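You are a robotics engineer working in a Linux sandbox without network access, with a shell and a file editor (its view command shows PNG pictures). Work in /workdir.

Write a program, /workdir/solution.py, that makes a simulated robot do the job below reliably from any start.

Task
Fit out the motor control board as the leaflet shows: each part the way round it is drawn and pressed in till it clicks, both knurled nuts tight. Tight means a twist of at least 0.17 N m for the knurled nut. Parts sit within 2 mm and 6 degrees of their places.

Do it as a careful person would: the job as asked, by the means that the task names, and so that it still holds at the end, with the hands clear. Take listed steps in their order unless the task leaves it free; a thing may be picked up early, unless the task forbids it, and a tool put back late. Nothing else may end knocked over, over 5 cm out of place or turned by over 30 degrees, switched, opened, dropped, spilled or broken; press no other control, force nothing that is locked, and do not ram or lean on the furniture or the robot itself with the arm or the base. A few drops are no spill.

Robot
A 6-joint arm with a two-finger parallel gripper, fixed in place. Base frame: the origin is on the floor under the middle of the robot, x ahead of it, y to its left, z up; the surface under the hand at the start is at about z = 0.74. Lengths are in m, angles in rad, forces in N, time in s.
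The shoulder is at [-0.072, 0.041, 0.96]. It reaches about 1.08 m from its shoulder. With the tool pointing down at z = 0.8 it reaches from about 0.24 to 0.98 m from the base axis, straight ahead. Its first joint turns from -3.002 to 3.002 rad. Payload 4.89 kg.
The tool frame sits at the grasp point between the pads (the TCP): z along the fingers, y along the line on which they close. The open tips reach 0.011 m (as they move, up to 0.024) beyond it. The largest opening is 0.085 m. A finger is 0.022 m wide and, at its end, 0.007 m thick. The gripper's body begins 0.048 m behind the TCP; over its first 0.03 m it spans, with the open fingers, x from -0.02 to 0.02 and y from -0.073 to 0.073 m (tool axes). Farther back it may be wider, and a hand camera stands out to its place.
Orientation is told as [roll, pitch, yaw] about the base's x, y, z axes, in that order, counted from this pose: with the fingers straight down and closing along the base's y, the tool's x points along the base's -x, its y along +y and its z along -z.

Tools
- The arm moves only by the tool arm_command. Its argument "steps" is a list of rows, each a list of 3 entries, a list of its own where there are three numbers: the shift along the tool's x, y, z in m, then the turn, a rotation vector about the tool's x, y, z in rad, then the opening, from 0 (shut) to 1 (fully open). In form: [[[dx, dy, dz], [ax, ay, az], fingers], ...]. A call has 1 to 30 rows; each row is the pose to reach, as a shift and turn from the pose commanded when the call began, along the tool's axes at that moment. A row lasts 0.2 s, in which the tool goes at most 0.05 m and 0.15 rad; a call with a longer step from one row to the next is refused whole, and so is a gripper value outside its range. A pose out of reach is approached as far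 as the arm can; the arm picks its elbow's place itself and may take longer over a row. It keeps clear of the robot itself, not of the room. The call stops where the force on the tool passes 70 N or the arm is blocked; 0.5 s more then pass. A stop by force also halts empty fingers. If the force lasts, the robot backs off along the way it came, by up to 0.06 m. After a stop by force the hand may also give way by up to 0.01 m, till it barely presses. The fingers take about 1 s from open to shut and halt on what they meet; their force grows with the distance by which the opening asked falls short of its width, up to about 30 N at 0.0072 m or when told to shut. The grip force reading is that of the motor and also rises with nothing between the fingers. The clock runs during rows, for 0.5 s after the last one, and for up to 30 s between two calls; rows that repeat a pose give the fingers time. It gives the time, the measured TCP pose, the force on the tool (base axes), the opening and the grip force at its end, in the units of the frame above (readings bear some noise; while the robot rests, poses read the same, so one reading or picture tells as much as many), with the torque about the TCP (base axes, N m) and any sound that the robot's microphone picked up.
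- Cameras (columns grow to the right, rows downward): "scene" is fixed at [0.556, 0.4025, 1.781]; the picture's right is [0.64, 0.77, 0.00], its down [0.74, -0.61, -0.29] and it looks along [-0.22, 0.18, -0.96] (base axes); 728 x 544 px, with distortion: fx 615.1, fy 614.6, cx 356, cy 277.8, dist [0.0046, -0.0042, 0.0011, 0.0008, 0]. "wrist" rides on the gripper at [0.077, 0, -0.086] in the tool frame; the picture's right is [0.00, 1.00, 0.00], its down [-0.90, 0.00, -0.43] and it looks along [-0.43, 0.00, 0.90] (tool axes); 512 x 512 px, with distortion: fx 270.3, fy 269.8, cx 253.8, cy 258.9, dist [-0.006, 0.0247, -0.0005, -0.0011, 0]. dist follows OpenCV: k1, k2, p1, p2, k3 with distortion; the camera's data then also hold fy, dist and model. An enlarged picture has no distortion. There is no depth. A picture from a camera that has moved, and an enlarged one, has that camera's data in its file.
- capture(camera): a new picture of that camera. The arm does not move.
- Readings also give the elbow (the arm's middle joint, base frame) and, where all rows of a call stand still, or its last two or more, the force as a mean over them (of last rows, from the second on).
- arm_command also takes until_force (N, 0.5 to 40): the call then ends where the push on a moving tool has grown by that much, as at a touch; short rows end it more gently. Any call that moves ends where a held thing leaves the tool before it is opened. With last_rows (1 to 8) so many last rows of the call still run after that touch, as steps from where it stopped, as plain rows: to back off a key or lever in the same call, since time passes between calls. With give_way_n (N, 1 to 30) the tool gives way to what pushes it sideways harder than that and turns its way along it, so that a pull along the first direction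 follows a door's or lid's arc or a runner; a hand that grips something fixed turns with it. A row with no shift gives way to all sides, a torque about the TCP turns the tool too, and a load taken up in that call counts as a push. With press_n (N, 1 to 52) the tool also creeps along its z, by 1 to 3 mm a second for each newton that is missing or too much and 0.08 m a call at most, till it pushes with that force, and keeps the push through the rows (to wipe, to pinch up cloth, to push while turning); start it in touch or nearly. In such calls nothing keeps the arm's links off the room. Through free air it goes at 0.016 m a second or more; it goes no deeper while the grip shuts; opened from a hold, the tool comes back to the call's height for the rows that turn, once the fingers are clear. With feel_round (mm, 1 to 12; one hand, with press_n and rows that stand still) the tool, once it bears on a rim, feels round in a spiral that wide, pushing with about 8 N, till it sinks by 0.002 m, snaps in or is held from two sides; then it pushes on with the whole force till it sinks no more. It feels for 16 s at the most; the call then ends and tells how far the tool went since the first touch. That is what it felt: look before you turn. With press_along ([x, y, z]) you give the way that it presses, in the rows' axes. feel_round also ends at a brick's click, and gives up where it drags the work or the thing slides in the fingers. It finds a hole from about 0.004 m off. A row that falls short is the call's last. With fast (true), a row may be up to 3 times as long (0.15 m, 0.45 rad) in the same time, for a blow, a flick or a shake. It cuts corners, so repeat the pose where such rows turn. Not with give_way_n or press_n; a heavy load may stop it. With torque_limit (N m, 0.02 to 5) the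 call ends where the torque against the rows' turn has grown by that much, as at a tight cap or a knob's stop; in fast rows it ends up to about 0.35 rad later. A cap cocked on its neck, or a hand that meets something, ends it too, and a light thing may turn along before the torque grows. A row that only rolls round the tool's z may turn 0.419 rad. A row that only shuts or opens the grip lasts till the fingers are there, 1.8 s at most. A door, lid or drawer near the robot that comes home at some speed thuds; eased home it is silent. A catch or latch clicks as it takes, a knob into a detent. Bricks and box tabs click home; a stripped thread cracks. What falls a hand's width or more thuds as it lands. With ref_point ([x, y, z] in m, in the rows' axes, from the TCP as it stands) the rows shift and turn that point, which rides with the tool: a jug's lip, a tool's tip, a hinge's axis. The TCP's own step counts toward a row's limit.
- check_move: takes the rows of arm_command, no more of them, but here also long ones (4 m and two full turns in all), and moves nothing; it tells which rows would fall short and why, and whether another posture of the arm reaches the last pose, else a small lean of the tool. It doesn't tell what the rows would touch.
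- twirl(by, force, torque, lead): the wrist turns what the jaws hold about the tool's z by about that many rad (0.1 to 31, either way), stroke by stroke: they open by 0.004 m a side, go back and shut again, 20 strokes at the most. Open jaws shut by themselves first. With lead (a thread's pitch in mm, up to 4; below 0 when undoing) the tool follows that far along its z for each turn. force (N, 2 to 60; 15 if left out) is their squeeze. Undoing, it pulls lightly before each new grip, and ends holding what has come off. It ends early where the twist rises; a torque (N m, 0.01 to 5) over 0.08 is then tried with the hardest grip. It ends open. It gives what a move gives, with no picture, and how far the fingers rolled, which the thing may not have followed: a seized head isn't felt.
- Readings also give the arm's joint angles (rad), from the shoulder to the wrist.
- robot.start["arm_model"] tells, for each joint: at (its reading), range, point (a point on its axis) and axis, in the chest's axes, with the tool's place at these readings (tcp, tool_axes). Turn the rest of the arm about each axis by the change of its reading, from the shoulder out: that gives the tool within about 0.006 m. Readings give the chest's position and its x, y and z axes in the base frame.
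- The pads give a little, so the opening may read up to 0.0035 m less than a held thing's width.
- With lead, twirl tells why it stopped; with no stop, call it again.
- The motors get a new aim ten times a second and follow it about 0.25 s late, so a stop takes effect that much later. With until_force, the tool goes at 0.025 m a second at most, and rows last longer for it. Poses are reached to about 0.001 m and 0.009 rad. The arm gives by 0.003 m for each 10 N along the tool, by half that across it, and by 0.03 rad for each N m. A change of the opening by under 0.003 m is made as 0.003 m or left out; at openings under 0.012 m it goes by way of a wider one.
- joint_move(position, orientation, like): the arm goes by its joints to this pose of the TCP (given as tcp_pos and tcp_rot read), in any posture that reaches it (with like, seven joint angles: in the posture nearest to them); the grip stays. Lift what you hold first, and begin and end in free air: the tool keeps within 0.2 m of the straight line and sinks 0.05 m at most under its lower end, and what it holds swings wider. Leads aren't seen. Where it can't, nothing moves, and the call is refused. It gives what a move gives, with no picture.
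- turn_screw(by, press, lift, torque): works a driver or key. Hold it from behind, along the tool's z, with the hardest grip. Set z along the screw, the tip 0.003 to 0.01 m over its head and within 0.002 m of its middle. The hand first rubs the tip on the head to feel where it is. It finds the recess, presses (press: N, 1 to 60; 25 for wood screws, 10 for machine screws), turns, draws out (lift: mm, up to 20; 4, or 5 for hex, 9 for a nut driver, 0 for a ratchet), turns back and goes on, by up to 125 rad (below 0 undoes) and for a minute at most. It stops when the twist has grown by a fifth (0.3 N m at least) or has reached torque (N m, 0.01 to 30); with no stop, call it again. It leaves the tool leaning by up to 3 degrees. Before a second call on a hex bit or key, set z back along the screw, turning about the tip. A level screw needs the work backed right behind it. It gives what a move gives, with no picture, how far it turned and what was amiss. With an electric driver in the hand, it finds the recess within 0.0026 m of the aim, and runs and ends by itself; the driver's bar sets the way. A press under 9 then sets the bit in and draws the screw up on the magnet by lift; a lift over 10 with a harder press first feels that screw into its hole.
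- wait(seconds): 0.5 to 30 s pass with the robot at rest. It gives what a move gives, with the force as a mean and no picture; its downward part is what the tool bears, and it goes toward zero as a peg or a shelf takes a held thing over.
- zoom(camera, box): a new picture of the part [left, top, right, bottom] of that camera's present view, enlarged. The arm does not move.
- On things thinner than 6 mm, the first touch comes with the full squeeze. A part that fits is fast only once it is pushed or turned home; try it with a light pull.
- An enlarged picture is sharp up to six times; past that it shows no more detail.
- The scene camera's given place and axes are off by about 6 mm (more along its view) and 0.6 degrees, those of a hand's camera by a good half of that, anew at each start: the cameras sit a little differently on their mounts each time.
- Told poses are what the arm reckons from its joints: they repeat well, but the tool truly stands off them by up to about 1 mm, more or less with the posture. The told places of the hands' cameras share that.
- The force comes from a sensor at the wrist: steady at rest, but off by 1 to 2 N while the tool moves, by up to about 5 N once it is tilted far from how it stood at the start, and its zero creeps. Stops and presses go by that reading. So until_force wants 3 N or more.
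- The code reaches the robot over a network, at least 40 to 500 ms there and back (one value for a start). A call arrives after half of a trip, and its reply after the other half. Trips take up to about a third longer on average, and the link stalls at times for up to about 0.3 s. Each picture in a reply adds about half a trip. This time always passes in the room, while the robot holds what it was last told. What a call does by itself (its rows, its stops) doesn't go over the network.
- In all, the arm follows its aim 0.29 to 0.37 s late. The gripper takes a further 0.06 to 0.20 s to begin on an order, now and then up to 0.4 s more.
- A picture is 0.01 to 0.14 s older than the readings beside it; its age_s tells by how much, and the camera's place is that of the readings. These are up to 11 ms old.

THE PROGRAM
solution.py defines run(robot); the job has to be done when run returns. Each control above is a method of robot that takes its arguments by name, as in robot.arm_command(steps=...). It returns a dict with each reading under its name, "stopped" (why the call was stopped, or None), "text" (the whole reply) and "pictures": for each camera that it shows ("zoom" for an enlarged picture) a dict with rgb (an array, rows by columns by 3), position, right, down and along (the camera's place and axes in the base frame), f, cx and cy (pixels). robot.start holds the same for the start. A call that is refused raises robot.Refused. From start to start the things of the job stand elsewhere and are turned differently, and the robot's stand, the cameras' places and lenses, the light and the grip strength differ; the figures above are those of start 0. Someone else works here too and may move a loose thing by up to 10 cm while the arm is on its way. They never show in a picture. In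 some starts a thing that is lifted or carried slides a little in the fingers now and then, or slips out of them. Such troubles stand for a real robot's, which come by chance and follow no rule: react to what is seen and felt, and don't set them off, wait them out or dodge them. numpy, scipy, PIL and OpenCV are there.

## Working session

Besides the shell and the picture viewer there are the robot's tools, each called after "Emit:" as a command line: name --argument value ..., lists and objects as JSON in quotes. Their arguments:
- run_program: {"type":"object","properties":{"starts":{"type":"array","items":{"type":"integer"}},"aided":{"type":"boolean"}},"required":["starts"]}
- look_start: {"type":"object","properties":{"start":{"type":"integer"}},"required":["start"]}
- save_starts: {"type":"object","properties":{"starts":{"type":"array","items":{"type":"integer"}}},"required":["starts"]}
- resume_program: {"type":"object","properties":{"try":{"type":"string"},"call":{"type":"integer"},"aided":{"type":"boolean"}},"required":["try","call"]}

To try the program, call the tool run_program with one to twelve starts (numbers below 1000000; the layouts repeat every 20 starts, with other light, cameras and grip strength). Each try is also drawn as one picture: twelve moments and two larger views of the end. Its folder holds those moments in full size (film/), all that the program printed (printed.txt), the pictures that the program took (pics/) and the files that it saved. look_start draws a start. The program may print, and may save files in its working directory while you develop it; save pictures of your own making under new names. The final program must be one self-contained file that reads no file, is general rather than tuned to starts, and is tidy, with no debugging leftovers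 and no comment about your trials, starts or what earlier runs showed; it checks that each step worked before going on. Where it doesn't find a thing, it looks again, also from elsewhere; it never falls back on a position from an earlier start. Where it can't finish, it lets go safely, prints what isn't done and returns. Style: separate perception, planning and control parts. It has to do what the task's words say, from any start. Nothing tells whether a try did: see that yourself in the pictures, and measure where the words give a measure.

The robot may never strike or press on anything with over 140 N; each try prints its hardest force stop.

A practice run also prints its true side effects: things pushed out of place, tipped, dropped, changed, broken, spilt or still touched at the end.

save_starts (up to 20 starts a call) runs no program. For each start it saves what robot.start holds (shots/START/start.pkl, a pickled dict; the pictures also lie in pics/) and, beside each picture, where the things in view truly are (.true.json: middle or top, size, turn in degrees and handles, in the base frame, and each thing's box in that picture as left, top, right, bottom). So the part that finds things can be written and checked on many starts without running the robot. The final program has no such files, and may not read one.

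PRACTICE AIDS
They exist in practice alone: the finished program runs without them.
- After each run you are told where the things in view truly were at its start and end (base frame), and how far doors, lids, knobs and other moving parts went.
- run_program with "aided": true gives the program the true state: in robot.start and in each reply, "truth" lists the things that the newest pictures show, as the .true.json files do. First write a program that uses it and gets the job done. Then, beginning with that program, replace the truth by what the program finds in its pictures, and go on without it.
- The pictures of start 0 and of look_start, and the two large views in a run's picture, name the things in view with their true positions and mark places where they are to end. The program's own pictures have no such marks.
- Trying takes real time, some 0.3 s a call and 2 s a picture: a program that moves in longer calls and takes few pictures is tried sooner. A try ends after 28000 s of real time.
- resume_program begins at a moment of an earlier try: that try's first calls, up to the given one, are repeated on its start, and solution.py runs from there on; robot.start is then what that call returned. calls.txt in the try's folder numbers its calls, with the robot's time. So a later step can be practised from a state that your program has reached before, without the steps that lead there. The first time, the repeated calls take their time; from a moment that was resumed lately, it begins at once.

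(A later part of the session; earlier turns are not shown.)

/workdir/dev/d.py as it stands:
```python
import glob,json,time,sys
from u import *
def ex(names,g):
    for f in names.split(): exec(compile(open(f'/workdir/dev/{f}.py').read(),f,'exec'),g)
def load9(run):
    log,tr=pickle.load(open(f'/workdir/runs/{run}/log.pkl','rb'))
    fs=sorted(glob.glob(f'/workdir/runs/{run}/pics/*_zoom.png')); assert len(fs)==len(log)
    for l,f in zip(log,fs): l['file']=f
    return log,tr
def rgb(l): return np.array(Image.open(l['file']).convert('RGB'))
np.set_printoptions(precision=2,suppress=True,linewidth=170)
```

Emit:
run_program --starts '[100,101,102,103,104,105,106,107,108,109]' --aided false

```text
start 100: the program ran to its end; ended at 2514 s after 1207 calls; force stops 0; side effects: none; picture: runs/025_start100/film.png
truly, at the start (base frame, m): control board chassis middle [0.315, 0.688, 0.771], turned 0.0 degrees; fan bridge middle [0.622, 0.818, 0.755], turned 108.0 degrees; motor driver middle [-0.012, 0.608, 0.756], turned 118.0 degrees; terminal block middle [0.006, 0.682, 0.754], turned -71.0 degrees; motor driver middle [0.02, 0.601, 0.756], turned -65.0 degrees; terminal block middle [0.12, 0.651, 0.754], turned -159.0 degrees; motor driver middle [0.404, 0.581, 0.751], turned 111.0 degrees; terminal block middle [0.106, 0.725, 0.754], turned -121.0 degrees; motor driver middle [0.195, 0.572, 0.751], turned 107.0 degrees; terminal block middle [0.236, 0.523, 0.746], turned 107.0 degrees; flat fuse middle [0.68, 0.542, 0.742], turned 66.0 degrees; flat fuse middle [0.445, 0.591, 0.75], turned 129.0 degrees; flat fuse middle [0.533, 0.568, 0.742], turned -35.0 degrees; relay middle [0.334, 0.573, 0.753], turned -4.0 degrees; processor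 card middle [0.024, 0.766, 0.761], turned 0.0 degrees; radio card middle [0.125, 0.765, 0.768], turned 0.0 degrees
truly, at the end (base frame, m): control board chassis middle [0.315, 0.688, 0.771], turned 0.0 degrees; fan bridge middle [0.294, 0.694, 0.794], turned -180.0 degrees; motor driver middle [0.247, 0.694, 0.767], turned 0.0 degrees; terminal block middle [0.343, 0.732, 0.769], turned 0.0 degrees; motor driver middle [0.279, 0.694, 0.767], turned 0.0 degrees; terminal block middle [0.279, 0.732, 0.769], turned 0.0 degrees; motor driver middle [0.311, 0.694, 0.767], turned 0.0 degrees; terminal block middle [0.311, 0.732, 0.769], turned 0.0 degrees; motor driver middle [0.343, 0.694, 0.767], turned 0.0 degrees; terminal block middle [0.247, 0.732, 0.769], turned 1.0 degrees; flat fuse middle [0.393, 0.734, 0.766], turned 0.0 degrees; flat fuse middle [0.393, 0.707, 0.766], turned 180.0 degrees; flat fuse middle [0.393, 0.68, 0.766], turned 180.0 degrees; relay middle [0.387, 0.647, 0.772], turned 0.0 degrees; processor card middle [0.258, 0.65, 0.767], turned 0.0 degrees; radio card middle [0.323, 0.649, 0.775], turned 0.0 degrees
Trouble with the motor driver: the part slipped from the fingers.
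Trouble with the motor driver: the part slipped from the fingers.
Trouble with the motor driver: the motor driver is not home.
Trouble with the blue fuse: the part slipped from the fingers.
All parts are home and both nuts are tight.

start 101: the program ran to its end; ended at 2141 s after 962 calls; force stops 0; side effects: none; picture: runs/025_start101/film.png
truly, at the start (base frame, m): control board chassis middle [0.638, 0.335, 0.771], turned -90.0 degrees; fan bridge middle [0.577, 0.022, 0.756], turned -25.0 degrees; motor driver middle [0.503, 0.659, 0.751], turned -104.0 degrees; terminal block middle [0.547, 0.519, 0.754], turned -101.0 degrees; motor driver middle [0.579, 0.702, 0.754], turned -10.0 degrees; terminal block middle [0.69, 0.556, 0.754], turned -84.0 degrees; motor driver middle [0.61, 0.467, 0.756], turned -66.0 degrees; terminal block middle [0.65, 0.634, 0.754], turned 7.0 degrees; motor driver middle [0.547, 0.591, 0.756], turned -151.0 degrees; terminal block middle [0.44, 0.441, 0.746], turned 54.0 degrees; flat fuse middle [0.617, -0.108, 0.742], turned -97.0 degrees; flat fuse middle [0.529, 0.345, 0.742], turned -101.0 degrees; flat fuse middle [0.836, 0.072, 0.742], turned 127.0 degrees; relay middle [0.51, 0.192, 0.753], turned -29.0 degrees; processor card middle [0.716, 0.626, 0.761], turned -90.0 degrees; radio card middle [0.715, 0.525, 0.768], turned -90.0 degrees
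truly, at the end (base frame, m): control board chassis middle [0.638, 0.335, 0.771], turned -90.0 degrees; fan bridge middle [0.644, 0.354, 0.794], turned 90.0 degrees; motor driver middle [0.644, 0.307, 0.767], turned -90.0 degrees; terminal block middle [0.682, 0.371, 0.769], turned -89.0 degrees; motor driver middle [0.644, 0.403, 0.767], turned -90.0 degrees; terminal block middle [0.682, 0.403, 0.769], turned -90.0 degrees; motor driver middle [0.644, 0.339, 0.767], turned -90.0 degrees; terminal block middle [0.682, 0.307, 0.769], turned -90.0 degrees; motor driver middle [0.644, 0.371, 0.767], turned -90.0 degrees; terminal block middle [0.682, 0.339, 0.769], turned -90.0 degrees; flat fuse middle [0.684, 0.257, 0.766], turned 90.0 degrees; flat fuse middle [0.657, 0.257, 0.766], turned 90.0 degrees; flat fuse middle [0.63, 0.257, 0.766], turned 90.0 degrees; relay middle [0.597, 0.263, 0.771], turned -90.0 degrees; processor card middle [0.6, 0.392, 0.767], turned -90.0 degrees; radio card middle [0.599, 0.327, 0.775], turned -89.0 degrees
Trouble with the motor driver: the part does not sit in the jaws as it should.
Trouble with the yellow fuse: the jaws did not close on the part.
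All parts are home and both nuts are tight.

start 102: the program ran to its end; ended at 2319 s after 1080 calls; force stops 0; side effects: none; picture: runs/025_start102/film.png
truly, at the start (base frame, m): control board chassis middle [0.638, 0.335, 0.771], turned -90.0 degrees; fan bridge middle [0.777, 0.026, 0.757], turned -15.0 degrees; motor driver middle [0.573, 0.714, 0.75], turned 174.0 degrees; terminal block middle [0.523, 0.484, 0.749], turned 56.0 degrees; motor driver middle [0.507, 0.689, 0.748], turned -133.0 degrees; terminal block middle [0.616, 0.581, 0.754], turned -173.0 degrees; motor driver middle [0.547, 0.576, 0.756], turned 162.0 degrees; terminal block middle [0.699, 0.562, 0.754], turned -15.0 degrees; motor driver middle [0.517, 0.395, 0.751], turned -6.0 degrees; terminal block middle [0.471, 0.555, 0.746], turned -137.0 degrees; flat fuse middle [0.728, 0.197, 0.75], turned 109.0 degrees; flat fuse middle [0.654, 0.205, 0.75], turned 142.0 degrees; flat fuse middle [0.736, 0.125, 0.75], turned -118.0 degrees; relay middle [0.489, 0.215, 0.753], turned -6.0 degrees; processor card middle [0.686, 0.657, 0.756], turned -15.0 degrees; radio card middle [0.715, 0.525, 0.768], turned -90.0 degrees
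truly, at the end (base frame, m): control board chassis middle [0.639, 0.334, 0.771], turned -90.0 degrees; fan bridge middle [0.645, 0.354, 0.794], turned -90.0 degrees; motor driver middle [0.645, 0.306, 0.767], turned -90.0 degrees; terminal block middle [0.682, 0.402, 0.769], turned -90.0 degrees; motor driver middle [0.644, 0.402, 0.767], turned -90.0 degrees; terminal block middle [0.683, 0.338, 0.769], turned -89.0 degrees; motor driver middle [0.644, 0.37, 0.767], turned -89.0 degrees; terminal block middle [0.683, 0.306, 0.769], turned -90.0 degrees; motor driver middle [0.645, 0.338, 0.767], turned -89.0 degrees; terminal block middle [0.682, 0.37, 0.769], turned -89.0 degrees; flat fuse middle [0.685, 0.256, 0.766], turned 90.0 degrees; flat fuse middle [0.658, 0.256, 0.766], turned 90.0 degrees; flat fuse middle [0.631, 0.256, 0.766], turned 90.0 degrees; relay middle [0.598, 0.261, 0.771], turned -90.0 degrees; processor card middle [0.6, 0.39, 0.768], turned -89.0 degrees; radio card middle [0.6, 0.323, 0.776], turned -91.0 degrees
Trouble with the motor driver: the part slipped from the fingers.
Trouble with the blue fuse: the part slipped from the fingers.
All parts are home and both nuts are tight.

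start 103: the program ran to its end; ended at 2130 s after 1034 calls; force stops 0; side effects: none; picture: runs/025_start103/film.png
truly, at the start (base frame, m): control board chassis middle [0.738, 0.235, 0.771], turned -90.0 degrees; fan bridge middle [0.655, -0.11, 0.756], turned -178.0 degrees; motor driver middle [0.627, 0.562, 0.751], turned -179.0 degrees; terminal block middle [0.572, 0.319, 0.746], turned 154.0 degrees; motor driver middle [0.694, 0.617, 0.75], turned 155.0 degrees; terminal block middle [0.726, 0.515, 0.754], turned -23.0 degrees; motor driver middle [0.651, 0.49, 0.756], turned 90.0 degrees; terminal block middle [0.775, 0.431, 0.754], turned 160.0 degrees; motor driver middle [0.626, 0.276, 0.751], turned -146.0 degrees; terminal block middle [0.63, 0.204, 0.746], turned 157.0 degrees; flat fuse middle [0.883, -0.042, 0.742], turned -45.0 degrees; flat fuse middle [0.644, 0.33, 0.742], turned -148.0 degrees; flat fuse middle [0.797, -0.164, 0.742], turned -6.0 degrees; relay middle [0.621, 0.032, 0.755], turned -71.0 degrees; processor card middle [0.604, 0.456, 0.749], turned -105.0 degrees; radio card middle [0.815, 0.425, 0.768], turned -90.0 degrees
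truly, at the end (base frame, m): control board chassis middle [0.738, 0.235, 0.771], turned -90.0 degrees; fan bridge middle [0.743, 0.255, 0.794], turned 91.0 degrees; motor driver middle [0.744, 0.239, 0.767], turned -90.0 degrees; terminal block middle [0.781, 0.303, 0.769], turned -90.0 degrees; motor driver middle [0.744, 0.208, 0.767], turned -90.0 degrees; terminal block middle [0.782, 0.239, 0.769], turned -90.0 degrees; motor driver middle [0.743, 0.303, 0.767], turned -90.0 degrees; terminal block middle [0.782, 0.207, 0.769], turned -90.0 degrees; motor driver middle [0.743, 0.271, 0.767], turned -90.0 degrees; terminal block middle [0.781, 0.271, 0.769], turned -90.0 degrees; flat fuse middle [0.784, 0.157, 0.766], turned -90.0 degrees; flat fuse middle [0.757, 0.158, 0.766], turned 90.0 degrees; flat fuse middle [0.73, 0.157, 0.766], turned 90.0 degrees; relay middle [0.697, 0.163, 0.771], turned -90.0 degrees; processor card middle [0.699, 0.292, 0.768], turned -90.0 degrees; radio card middle [0.699, 0.227, 0.775], turned -90.0 degrees
All parts are home and both nuts are tight.

start 104: the program ran to its end; ended at 2876 s after 1433 calls; force stops 0; side effects: none; picture: runs/025_start104/film.png
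truly, at the start (base frame, m): control board chassis middle [0.749, 0.274, 0.771], turned 4.0 degrees; fan bridge middle [0.834, -0.085, 0.755], turned -150.0 degrees; motor driver middle [0.647, 0.635, 0.751], turned -30.0 degrees; terminal block middle [0.619, 0.394, 0.746], turned -124.0 degrees; motor driver middle [0.635, 0.561, 0.751], turned -66.0 degrees; terminal block middle [0.783, 0.583, 0.754], turned 145.0 degrees; motor driver middle [0.704, 0.376, 0.748], turned 83.0 degrees; terminal block middle [0.832, 0.544, 0.754], turned -32.0 degrees; motor driver middle [0.706, 0.519, 0.756], turned 109.0 degrees; terminal block middle [0.83, 0.431, 0.754], turned 7.0 degrees; flat fuse middle [0.653, 0.075, 0.742], turned 68.0 degrees; flat fuse middle [0.683, 0.121, 0.746], turned -91.0 degrees; flat fuse middle [0.718, -0.056, 0.75], turned 75.0 degrees; relay middle [0.861, 0.107, 0.761], turned 54.0 degrees; processor card middle [0.866, 0.576, 0.761], turned -90.0 degrees; radio card middle [0.865, 0.475, 0.768], turned -90.0 degrees
truly, at the end (base frame, m): control board chassis middle [0.749, 0.274, 0.771], turned 4.0 degrees; fan bridge middle [0.728, 0.278, 0.794], turned -176.0 degrees; terminal block middle [0.678, 0.313, 0.769], turned 4.0 degrees; motor driver middle [0.777, 0.282, 0.767], turned 4.0 degrees; terminal block middle [0.774, 0.319, 0.769], turned 4.0 degrees; terminal block middle [0.742, 0.317, 0.769], turned 4.0 degrees; terminal block middle [0.71, 0.315, 0.769], turned 4.0 degrees; flat fuse middle [0.824, 0.325, 0.766], turned 4.0 degrees; flat fuse middle [0.825, 0.298, 0.766], turned 4.0 degrees; flat fuse middle [0.828, 0.271, 0.766], turned -176.0 degrees; relay middle [0.824, 0.238, 0.772], turned 4.0 degrees;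 processor card middle [0.695, 0.232, 0.767], turned 4.0 degrees; radio card middle [0.76, 0.235, 0.775], turned 4.0 degrees; knurled nut middle [0.659, 0.273, 0.797], turned -13.0 degrees; knurled nut middle [0.877, 0.07, 0.761], turned -129.0 degrees; fuse board middle [0.798, 0.04, 0.748], turned -90.0 degrees
Trouble with the terminal block: the part does not lie as it did.
Trouble with the terminal block: the part has shifted.
Trouble with the radio card: the part slipped from the fingers.
Trouble with the processor card: the part slipped from the fingers.
Trouble with the knurled nut: the part slipped from the fingers.
Stopped, since no knurled nut is to be found.
Not fitted: knurled nut.

start 105: the program ran to its end; ended at 2497 s after 1110 calls; force stops 0; side effects: none; picture: runs/025_start105/film.png
truly, at the start (base frame, m): control board chassis middle [0.674, 0.299, 0.771], turned -45.0 degrees; fan bridge middle [0.901, 0.18, 0.763], turned -45.0 degrees; motor driver middle [0.357, 0.543, 0.75], turned -148.0 degrees; terminal block middle [0.474, 0.57, 0.754], turned -131.0 degrees; motor driver middle [0.405, 0.456, 0.756], turned -34.0 degrees; terminal block middle [0.51, 0.521, 0.754], turned -49.0 degrees; motor driver middle [0.604, 0.439, 0.756], turned 127.0 degrees; terminal block middle [0.511, 0.413, 0.754], turned 159.0 degrees; motor driver middle [0.475, 0.335, 0.751], turned 72.0 degrees; terminal block middle [0.598, 0.226, 0.746], turned 29.0 degrees; flat fuse middle [0.973, 0.197, 0.742], turned -80.0 degrees; flat fuse middle [0.735, 0.199, 0.75], turned -119.0 degrees; flat fuse middle [1.014, 0.212, 0.742], turned -38.0 degrees; relay middle [0.795, 0.185, 0.765], turned 45.0 degrees; processor card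 middle [0.56, 0.522, 0.756], turned 124.0 degrees; radio card middle [0.594, 0.488, 0.768], turned -45.0 degrees
truly, at the end (base frame, m): control board chassis middle [0.674, 0.299, 0.771], turned -45.0 degrees; fan bridge middle [0.665, 0.318, 0.794], turned -45.0 degrees; motor driver middle [0.698, 0.283, 0.767], turned -45.0 degrees; terminal block middle [0.725, 0.31, 0.769], turned -45.0 degrees; motor driver middle [0.63, 0.351, 0.767], turned -45.0 degrees; terminal block middle [0.657, 0.378, 0.769], turned -45.0 degrees; motor driver middle [0.653, 0.329, 0.767], turned -45.0 degrees; terminal block middle [0.702, 0.333, 0.769], turned -45.0 degrees; motor driver middle [0.676, 0.306, 0.767], turned -45.0 degrees; terminal block middle [0.68, 0.356, 0.769], turned -45.0 degrees; flat fuse middle [0.762, 0.276, 0.766], turned 135.0 degrees; flat fuse middle [0.743, 0.257, 0.766], turned 135.0 degrees; flat fuse middle [0.723, 0.238, 0.766], turned 135.0 degrees; relay middle [0.696, 0.219, 0.771], turned -45.0 degrees; processor card middle [0.607, 0.312, 0.767], turned -45.0 degrees; radio card middle [0.652, 0.266, 0.776], turned -45.0 degrees
Trouble with the motor driver: the part slipped from the fingers.
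Trouble with the motor driver: the jaws did not close on the part.
Trouble with the knurled nut: the part does not sit in the jaws as it should.
All parts are home and both nuts are tight.

start 106: the program ran to its end; ended at 2301 s after 1056 calls; force stops 0; side effects: none; picture: runs/025_start106/film.png
truly, at the start (base frame, m): control board chassis middle [0.638, 0.435, 0.771], turned -90.0 degrees; fan bridge middle [0.757, 0.12, 0.758], turned -31.0 degrees; motor driver middle [0.512, 0.743, 0.751], turned 86.0 degrees; terminal block middle [0.519, 0.688, 0.75], turned 121.0 degrees; motor driver middle [0.494, 0.701, 0.751], turned -8.0 degrees; terminal block middle [0.686, 0.678, 0.754], turned 65.0 degrees; motor driver middle [0.516, 0.438, 0.751], turned -97.0 degrees; terminal block middle [0.638, 0.632, 0.754], turned -121.0 degrees; motor driver middle [0.571, 0.685, 0.756], turned -131.0 degrees; terminal block middle [0.717, 0.574, 0.754], turned 122.0 degrees; flat fuse middle [0.489, 0.112, 0.742], turned 113.0 degrees; flat fuse middle [0.525, 0.268, 0.742], turned 171.0 degrees; flat fuse middle [0.56, 0.236, 0.75], turned -160.0 degrees; relay middle [0.535, 0.329, 0.753], turned -65.0 degrees; processor card middle [0.523, 0.522, 0.749], turned 52.0 degrees; radio card middle [0.715, 0.625, 0.768], turned -90.0 degrees
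truly, at the end (base frame, m): control board chassis middle [0.638, 0.435, 0.771], turned -90.0 degrees; fan bridge middle [0.644, 0.455, 0.794], turned -90.0 degrees; motor driver middle [0.644, 0.503, 0.767], turned -90.0 degrees; terminal block middle [0.682, 0.503, 0.769], turned -90.0 degrees; motor driver middle [0.644, 0.407, 0.767], turned -90.0 degrees; terminal block middle [0.682, 0.407, 0.769], turned -90.0 degrees; motor driver middle [0.644, 0.439, 0.767], turned -90.0 degrees; terminal block middle [0.682, 0.471, 0.769], turned -90.0 degrees; motor driver middle [0.644, 0.471, 0.767], turned -90.0 degrees; terminal block middle [0.682, 0.439, 0.769], turned -90.0 degrees; flat fuse middle [0.684, 0.357, 0.766], turned -90.0 degrees; flat fuse middle [0.657, 0.357, 0.766], turned 90.0 degrees; flat fuse middle [0.63, 0.357, 0.766], turned 90.0 degrees; relay middle [0.597, 0.363, 0.771], turned -90.0 degrees; processor card middle [0.6, 0.492, 0.767], turned -90.0 degrees; radio card middle [0.599, 0.427, 0.775], turned -90.0 degrees
All parts are home and both nuts are tight.

start 107: the program ran to its end; ended at 2895 s after 1229 calls; force stops 0; side effects: none; picture: runs/025_start107/film.png
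truly, at the start (base frame, m): control board chassis middle [0.798, -0.018, 0.771], turned -89.0 degrees; fan bridge middle [0.813, -0.463, 0.752], turned 31.0 degrees; motor driver middle [0.626, 0.303, 0.751], turned -132.0 degrees; terminal block middle [0.802, 0.314, 0.762], turned -90.0 degrees; motor driver middle [0.71, 0.359, 0.751], turned 56.0 degrees; terminal block middle [0.751, 0.238, 0.754], turned 90.0 degrees; motor driver middle [0.769, 0.334, 0.756], turned 124.0 degrees; terminal block middle [0.781, 0.258, 0.754], turned 81.0 degrees; motor driver middle [0.619, 0.097, 0.751], turned -146.0 degrees; terminal block middle [0.621, 0.162, 0.746], turned 42.0 degrees; flat fuse middle [0.933, -0.377, 0.742], turned 91.0 degrees; flat fuse middle [0.702, -0.191, 0.75], turned -32.0 degrees; flat fuse middle [0.689, -0.32, 0.75], turned 31.0 degrees; relay middle [0.639, -0.196, 0.753], turned 48.0 degrees; processor card middle [0.85, 0.312, 0.756], turned 96.0 degrees; radio card middle [0.865, 0.175, 0.768], turned -90.0 degrees
truly, at the end (base frame, m): control board chassis middle [0.797, -0.018, 0.771], turned -89.0 degrees; fan bridge middle [0.803, 0.002, 0.794], turned 90.0 degrees; motor driver middle [0.803, 0.018, 0.767], turned -89.0 degrees; terminal block middle [0.84, 0.05, 0.769], turned -89.0 degrees; motor driver middle [0.803, -0.046, 0.767], turned -89.0 degrees; terminal block middle [0.841, -0.046, 0.769], turned -89.0 degrees; motor driver middle [0.802, 0.05, 0.767], turned -89.0 degrees; terminal block middle [0.841, -0.014, 0.769], turned -89.0 degrees; motor driver middle [0.803, -0.014, 0.767], turned -89.0 degrees; terminal block middle [0.841, 0.018, 0.769], turned -89.0 degrees; flat fuse middle [0.844, -0.095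, 0.766], turned -89.0 degrees; flat fuse middle [0.817, -0.096, 0.766], turned -89.0 degrees; flat fuse middle [0.79, -0.097, 0.766], turned 91.0 degrees; relay middle [0.757, -0.091, 0.771], turned -89.0 degrees; processor card middle [0.758, 0.038, 0.767], turned -89.0 degrees; radio card middle [0.758, -0.027, 0.775], turned -88.0 degrees
Trouble with the motor driver: the part does not lie as it did.
Trouble with the motor driver: the part has shifted.
Trouble with the motor driver: the part does not sit in the jaws as it should.
Trouble with the motor driver: the part slipped from the fingers.
Trouble with the motor driver: the part does not lie as it did.
Trouble with the motor driver: the part slipped from the fingers.
Trouble with the terminal block: the part has shifted.
Trouble with the terminal block: the jaws did not close on the part.
Trouble with the terminal block: the part slipped from the fingers.
Trouble with the radio card: the part has shifted.
Trouble with the processor card: the part does not lie as it did.
All parts are home and both nuts are tight.

start 108: the program ran to its end; ended at 2140 s after 950 calls; force stops 0; side effects: none; picture: runs/025_start108/film.png
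truly, at the start (base frame, m): control board chassis middle [0.651, 0.297, 0.771], turned 53.0 degrees; fan bridge middle [0.901, 0.18, 0.763], turned -45.0 degrees; motor driver middle [0.413, 0.427, 0.756], turned -141.0 degrees; terminal block middle [0.465, 0.392, 0.754], turned -134.0 degrees; motor driver middle [0.331, 0.436, 0.748], turned -32.0 degrees; terminal block middle [0.487, 0.469, 0.754], turned -147.0 degrees; motor driver middle [0.465, 0.289, 0.751], turned -38.0 degrees; terminal block middle [0.561, 0.466, 0.754], turned 78.0 degrees; motor driver middle [0.621, 0.443, 0.756], turned 51.0 degrees; terminal block middle [0.422, 0.319, 0.746], turned 86.0 degrees; flat fuse middle [0.907, -0.057, 0.742], turned -129.0 degrees; flat fuse middle [0.682, 0.095, 0.742], turned 139.0 degrees; flat fuse middle [0.981, 0.261, 0.742], turned 59.0 degrees; relay middle [0.714, 0.19, 0.753], turned -37.0 degrees; processor card middle [0.472, 0.579, 0.756], turned 34.0 degrees; radio card middle [0.591, 0.488, 0.768], turned -44.0 degrees
truly, at the end (base frame, m): control board chassis middle [0.65, 0.297, 0.771], turned 53.0 degrees; fan bridge middle [0.633, 0.284, 0.794], turned -126.0 degrees; motor driver middle [0.643, 0.297, 0.767], turned 53.0 degrees; terminal block middle [0.613, 0.32, 0.769], turned 53.0 degrees; motor driver middle [0.605, 0.246, 0.767], turned 53.0 degrees; terminal block middle [0.594, 0.294, 0.769], turned 54.0 degrees; motor driver middle [0.662, 0.323, 0.767], turned 53.0 degrees; terminal block middle [0.632, 0.346, 0.769], turned 53.0 degrees; motor driver middle [0.624, 0.272, 0.767], turned 53.0 degrees; terminal block middle [0.575, 0.269, 0.769], turned 53.0 degrees; flat fuse middle [0.66, 0.387, 0.766],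 turned 53.0 degrees; flat fuse middle [0.682, 0.371, 0.766], turned 53.0 degrees; flat fuse middle [0.704, 0.355, 0.766], turned -127.0 degrees; relay middle [0.726, 0.331, 0.771], turned 53.0 degrees; processor card middle [0.647, 0.229, 0.768], turned 53.0 degrees; radio card middle [0.687, 0.28, 0.775], turned 53.0 degrees
All parts are home and both nuts are tight.

start 109: the program ran to its end; ended at 2370 s after 989 calls; force stops 0; side effects: none; picture: runs/025_start109/film.png
truly, at the start (base frame, m): control board chassis middle [0.639, 0.334, 0.771], turned -45.0 degrees; fan bridge middle [0.954, 0.206, 0.755], turned -131.0 degrees; motor driver middle [0.323, 0.444, 0.751], turned 44.0 degrees; terminal block middle [0.407, 0.434, 0.754], turned 77.0 degrees; motor driver middle [0.336, 0.428, 0.751], turned -140.0 degrees; terminal block middle [0.401, 0.526, 0.754], turned -38.0 degrees; motor driver middle [0.491, 0.436, 0.756], turned -111.0 degrees; terminal block middle [0.495, 0.498, 0.762], turned 45.0 degrees; motor driver middle [0.575, 0.462, 0.756], turned 82.0 degrees; terminal block middle [0.519, 0.288, 0.746], turned 89.0 degrees; flat fuse middle [0.968, 0.347, 0.742], turned -54.0 degrees; flat fuse middle [0.576, 0.247, 0.742], turned -29.0 degrees; flat fuse middle [0.735, 0.144, 0.75], turned -15.0 degrees; relay middle [0.76, 0.22, 0.765], turned 45.0 degrees; processor card middle [0.488, 0.595, 0.761], turned -45.0 degrees; radio card middle [0.559, 0.523, 0.768], turned -45.0 degrees
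truly, at the end (base frame, m): control board chassis middle [0.638, 0.334, 0.771], turned -45.0 degrees; fan bridge middle [0.628, 0.353, 0.794], turned -45.0 degrees; motor driver middle [0.64, 0.341, 0.767], turned -45.0 degrees; terminal block middle [0.644, 0.391, 0.769], turned -45.0 degrees; motor driver middle [0.662, 0.319, 0.767], turned -45.0 degrees; terminal block middle [0.689, 0.346, 0.769], turned -45.0 degrees; motor driver middle [0.594, 0.387, 0.767], turned -45.0 degrees; terminal block middle [0.621, 0.414, 0.769], turned -45.0 degrees; motor driver middle [0.617, 0.364, 0.767], turned -45.0 degrees; terminal block middle [0.667, 0.368, 0.769], turned -45.0 degrees; flat fuse middle [0.726, 0.312, 0.766], turned -45.0 degrees; flat fuse middle [0.707, 0.292, 0.766], turned 135.0 degrees; flat fuse middle [0.688, 0.274, 0.766], turned 135.0 degrees; relay middle [0.661, 0.254, 0.771], turned -45.0 degrees; processor card middle [0.572, 0.347, 0.767], turned -45.0 degrees; radio card middle [0.616, 0.301, 0.775], turned -45.0 degrees
Trouble with the motor driver: the part does not sit in the jaws as it should.
Trouble with the red fuse: the part slipped from the fingers.
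Trouble with the red fuse: the part does not lie as it did.
All parts are home and both nuts are tight.
```

```bash
cd /workdir/dev; cat > pics.py <<'E'
import glob,cv2,numpy as np,sys
run,lo,hi=sys.argv[1],int(sys.argv[2]),int(sys.argv[3]); size=int(sys.argv[4]) if len(sys.argv)>4 else 200
num=lambda x:int(x.split('/')[-1].split('_')[0])
f=[x for x in sorted(glob.glob(f'/workdir/runs/{run}/pics/*.png'),key=num) if lo<=num(x)<=hi]; print(len(f))
cols=1600//size
ims=[cv2.putText(cv2.resize(cv2.imread(x),(size,size),interpolation=cv2.INTER_AREA),str(num(x)),(2,14),0,.5,(0,255,255),1) for x in f]
ims+=[ims[0]*0]*(-len(ims)%cols)
cv2.imwrite(sys.argv[5] if len(sys.argv)>5 else '/tmp/a.png',np.vstack([np.hstack(ims[i:i+cols]) for i in range(0,len(ims),cols)]))
E
ls ../runs/025_start104/pics | sed 's/_.*//' | sort -n | uniq | tail -130 | tr '\n' ' '; python3 pics.py 025_start104 1215 1330 200; tail -5 ../runs/025_start104/calls.txt | cut -c1-200
```

```text
1228 1230 1232 1234 1236 1238 1240 1242 1244 1246 1248 1250 1252 1254 1256 1259 1261 1264 1266 1268 1270 1273 1275 1277 1279 1281 1283 1285 1287 1289 1291 1293 1295 1297 1299 1301 1303 1305 1307 1310 1313 1315 1317 1319 1321 1323 1325 1327 1329 1331 1333 1335 1337 1339 1342 1344 1346 1348 1350 1352 1354 1356 1358 1360 1362 1364 1366 1368 1371 1373 1376 1378 1380 1382 1384 1386 1388 1390 1392 1394 1396 1398 1400 1402 1404 1407 1409 1411 1414 1416 1418 1421 1423 1426 1428 1430 1432 1434 1436 1438 1440 1442 1444 1446 1449 1451 1453 1455 1458 1460 1462 1465 1467 1469 1471 1473 1475 1477 1479 1481 1483 1486 1488 1490 1492 1494 1496 1499 1501 1503 55
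1429 2868.0 s arm_command
1430 2868.1 s zoom
1431 2873.7 s arm_command
1432 2873.8 s zoom
1433 2876.4 s arm_command
```

View /tmp/a.png

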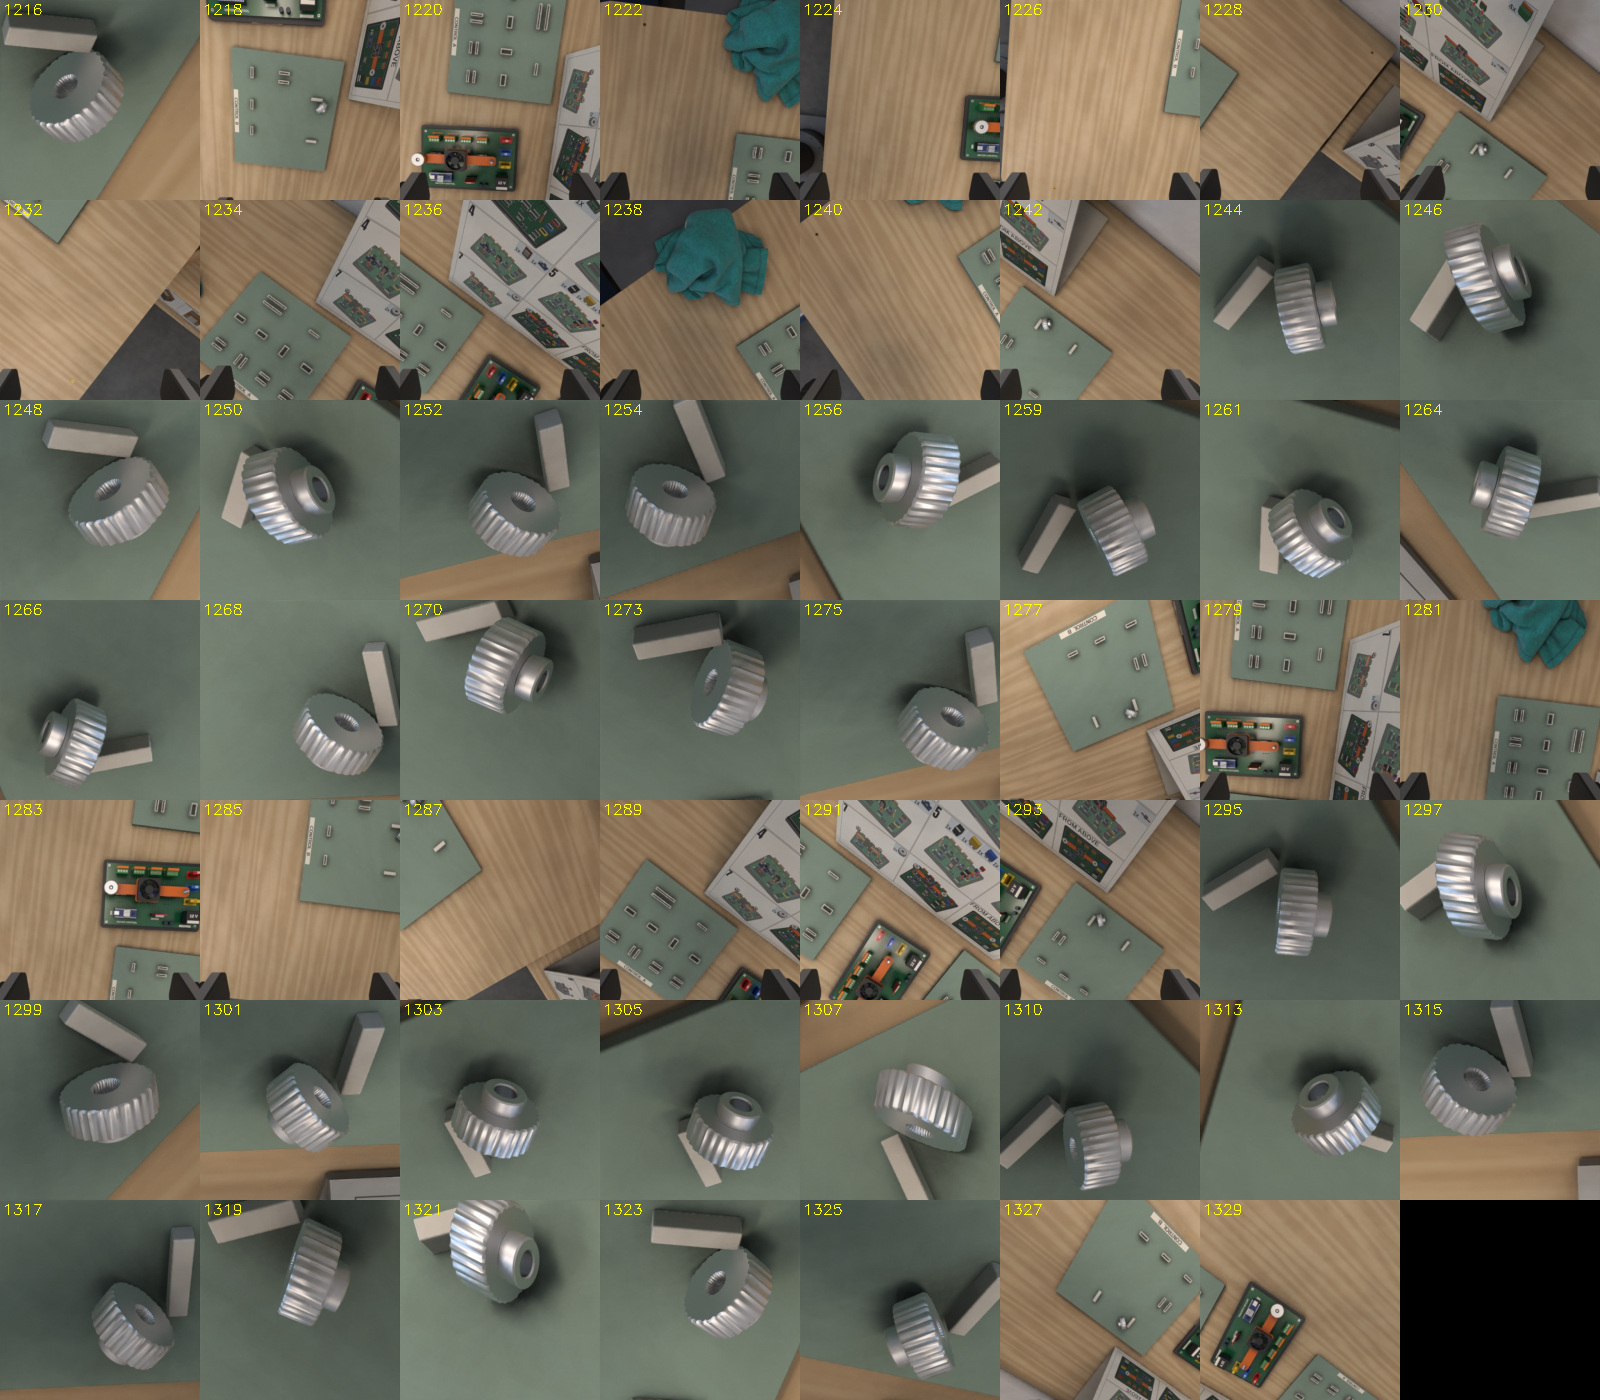

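```bash
cd /workdir/dev; cat p4_search.py; cat e.py; cat ../runs/025_start104/pics/1244_zoom.json
```

```text
class Templates:
    """A shape drawn small from all sides, as one layer for each of its materials."""
    SIZE, SIDES, SPINS = 28, 260, 30

    def __init__(self, shape):
        self.shape, self.materials = shape, np.unique(shape.material)
        self.pixel = 2 * shape.radius / self.SIZE
        k = np.arange(self.SIDES) + 0.5
        z, around = 1 - 2 * k / self.SIDES, k * np.pi * (3 - np.sqrt(5))
        self.sights = np.c_[np.sqrt(1 - z * z) * np.cos(around), np.sqrt(1 - z * z) * np.sin(around), z]
        self.turns = np.array([turn_onto(sight, EZ) for sight in self.sights])
        self.spins = np.array([rot(EZ * a) for a in np.arange(self.SPINS) * 2 * np.pi / self.SPINS])
        n, distance, layers = 4 * self.SIZE, 0.2, []
        view = View(np.zeros((n, n, 3)), np.eye(4), 4 * distance / self.pixel, n / 2 - 0.5, n / 2 - 0.5)
        for R in self.turns:
            ids = render(shape, pose(R, distance * EZ - R @ shape.middle), view)
            fine = (ids >= 0)[..., None] & (shape.material[ids][..., None] == self.materials)
            layers.append(fine.reshape(self.SIZE, 4, self.SIZE, 4, -1).mean((1, 3)).transpose(2, 0, 1).ravel())
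        u, strength, self.basis = np.linalg.svd(np.array(layers, np.float32), full_matrices=False)
        self.basis, self.mix = self.basis[:90].T.copy(), (u * strength)[:, :90].T.copy()

    def match(self, view, point, reach):
        """For each spin and side the best score near the point and its shift; also the axes of the sight."""
        crop = view.around(point, 1.2 * self.shape.radius + reach, self.pixel / 3)
        hidden = crop.backdrop[0] * (crop.to_camera(point)[2] - self.shape.radius) > 1
        layers = [cv2.blur(crop.evidence(m) * ~hidden, (3, 3)) for m in self.materials]
        axes = turn_onto(view.camera[:3, 2], unit(point - view.eye)) @ view.camera[:3, :3]
        margin = int(np.ceil(reach / self.pixel))
        grid, shifts = (np.stack([*np.meshgrid(g, g), np.zeros((len(g), len(g)))], -1) * self.pixel for g in (
            np.arange(self.SIZE + 2 * margin) - margin - self.SIZE / 2 + 0.5, np.arange(-margin, margin + 1)))
        near = np.linalg.norm(shifts, axis=2) <= reach + self.pixel / 2
        scores, offsets = [], []
        for R in axes @ self.spins:
            uv = crop.project(point + grid @ R.T).astype(np.float32)
            patch = np.stack([cv2.remap(layer, uv[..., 0], uv[..., 1], cv2.INTER_LINEAR) for layer in layers], -1)
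            windows = np.lib.stride_tricks.sliding_window_view(patch, (self.SIZE, self.SIZE), (0, 1))[near]
            table = windows.reshape(len(windows), -1) @ self.basis @ self.mix
            scores.append(table.max(0))
            offsets.append(shifts[near][table.argmax(0)] @ R.T)
        return np.array(scores), np.array(offsets), axes

    def candidates(self, views, point, reach, count):
        """The best score near a point, and the poses there that go best with all the views."""
        matches = [self.match(view, point, reach) for view in views]
        turns = (matches[0][2] @ self.spins[:, None] @ self.turns).reshape(-1, 3, 3)
        total, normal, pull = 0, 0.02 * np.eye(3), 0
        picked = []
        for scores, offsets, axes in matches:
            local = axes.T @ turns
            side = np.argmax(local[:, 2] @ self.sights.T, 1)
            rest = local @ self.turns[side].transpose(0, 2, 1)
            spin = np.round(np.arctan2(rest[:, 1, 0], rest[:, 0, 0]) * self.SPINS / 2 / np.pi).astype(int) % self.SPINS
            total, pull = total + scores[spin, side], pull + offsets[spin, side]
            normal = normal + np.eye(3) - np.outer(axes[:, 2], axes[:, 2])
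            picked.append((offsets[spin, side], axes[:, :2]))
        shift = pull @ np.linalg.inv(normal)
        misfit = sum(np.linalg.norm((offset - shift) @ across, axis=1) for offset, across in picked) / len(views)
        total = total - np.abs(total) * 0.04 * np.maximum(misfit / self.pixel - 1, 0)
        best, poses = total.max() * self.pixel ** 2, []
        for _ in range(count):
            k = total.argmax()
            poses.append(pose(turns[k], point + shift[k] - turns[k] @ self.shape.middle))
            total[np.sum(turns * turns[k], (1, 2)) > 1 + 2 * np.cos(32 * DEG)] = -np.inf
        return best, poses


@cache
def templates(kind):
    return Templates(kind.shape)


def grain(kind):
    """The size of the finest pixel at which a kind of part is looked at."""
    return max(0.15 * MM, kind.shape.radius / 200)


def polish(kind, T, views, steps, prior=None, slips=None):
    pixels = np.array(steps) * grain(kind)
    return appraise(kind.shape, refine(kind.shape, T, views, pixels, prior, 0.5 * MM, slips), views, pixels[-1])


def lookalikes(kind, T):
    """The poses that put the part's body in the same place another way round."""
    return [T @ pose(R, kind.core - R @ kind.core) for R in kind.disguises]


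def best_pose(kind, poses, views, floor):
    """The best fit that these rough poses of a part lead to, none of it under the floor."""
    def best(fits, count):
        kept = []
        for fit in sorted(fits, key=lambda fit: sunk(fit) / (3 * MM) - fit.score):
            if not any(angle_between(fit.T @ twin, other.T) < 8 * DEG for other in kept for twin in kind.twins):
                kept.append(fit)
        return kept[:count]

    def sunk(fit):
        return max(floor - 1.5 * MM - apply(fit.T, kind.shape.corners)[:, 2].min(), 0)

    fits = [polish(kind, T, views, (5, 3.5, 2.5)) for T in poses]
    fits = [polish(kind, fit.T, views, (2.5, 2.5), slips=fit.slips) for fit in best(fits, 4)]
    fits += [polish(kind, T, views, (3.5, 2.5)) for T in lookalikes(kind, best(fits, 1)[0].T)]
    return best([polish(kind, fit.T, views, (2, 1.4, 1), slips=fit.slips) for fit in best(fits, 3)], 1)[0]


def convincing(fit):
    return fit.edges > 0.6 and fit.colour > 0.6 and fit.shown > 0.15


def strange_area(view, point, radius=20 * MM):
    """How much of what a view shows round a point is not the backdrop."""
    crop = view.around(point, radius, 0.5 * MM)
    return np.sum(ANY_COLOUR[crop.cells] > crop.background) * (crop.to_camera(point)[2] / crop.f) ** 2


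def identify(kinds, views, point, floor, hunches=()):
    """Which of these kinds of part lies near the point, and its fit, or None. Hunches are poses to try as well."""
    rough = [(*templates(kind).candidates(views, point, min(0.9 * kind.shape.radius, 22 * MM), 12), kind)
             for kind in kinds]
    rough.sort(key=lambda row: -row[0])
    found = [(kind, best_pose(kind, [*poses, *hunches], views, floor)) for score, poses, kind in rough[:3]
             if score >= min(0.55 * rough[0][0], rough[0][0])]
    found = [(kind, fit) for kind, fit in found if convincing(fit)]
    return max(found, key=lambda r: r[1].colour * r[1].shown * r[0].shape.area * r[1].edges ** 2, default=None)


def levelled(T):
    """The pose of a round part, spun about its axis so that its y axis is level."""
    return T @ pose(rot(EZ * np.arctan2(T[2, 1], T[2, 0])))
import os,sys; os.chdir('/workdir/dev'); sys.path.insert(0,'/workdir/dev')
from d import *
ex(open('/workdir/dev/base.txt').read()+' dbg t_dev',globals())
np.set_printoptions(precision=2,suppress=True,linewidth=170)
class Run:
    def __init__(s,name):
        s.dir=glob.glob(f'/workdir/runs/{name}*')[0] if not os.path.exists(f'/workdir/runs/{name}') else f'/workdir/runs/{name}'; s.st=pickle.load(open(s.dir+'/state.pkl','rb')); s.files=sorted(glob.glob(s.dir+'/pics/*_zoom.png'),key=lambda f:int(os.path.basename(f).split('_')[0])); s.n=len(s.st['shots']); s.files=s.files[len(s.files)-s.n:]
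        s.mount,s.gains=s.st['mount'],s.st['gains']
    def shot(s,i): d=s.st['shots'][i]; return Shot(np.array(Image.open(s.files[i]).convert('RGB')),d['tool'],d['lens'],d['gap'])
    def world(s,i=None): w=World(); load_world(w,s.st['world'] if i is None else s.st['shots'][i]['world']); return w
    def view(s,i,known=None): return Eyes.view(s,s.shot(i),s.world(i).known() if known is None else known)
    def point(s,i): return s.st['shots'][i]['point']
{"position": [0.9565, 0.1391, 0.916], "right": [0.5976, -0.8018, 0.001], "down": [-0.6122, -0.4555, 0.6463], "along": [-0.5177, -0.3869, -0.7632], "f": 1606.2, "cx": 201.1, "cy": 463.8, "age_s": 0.043}
```

```bash
cd /workdir/dev; python3 pics.py 025_start102 640 860 200
```

```text
46
```

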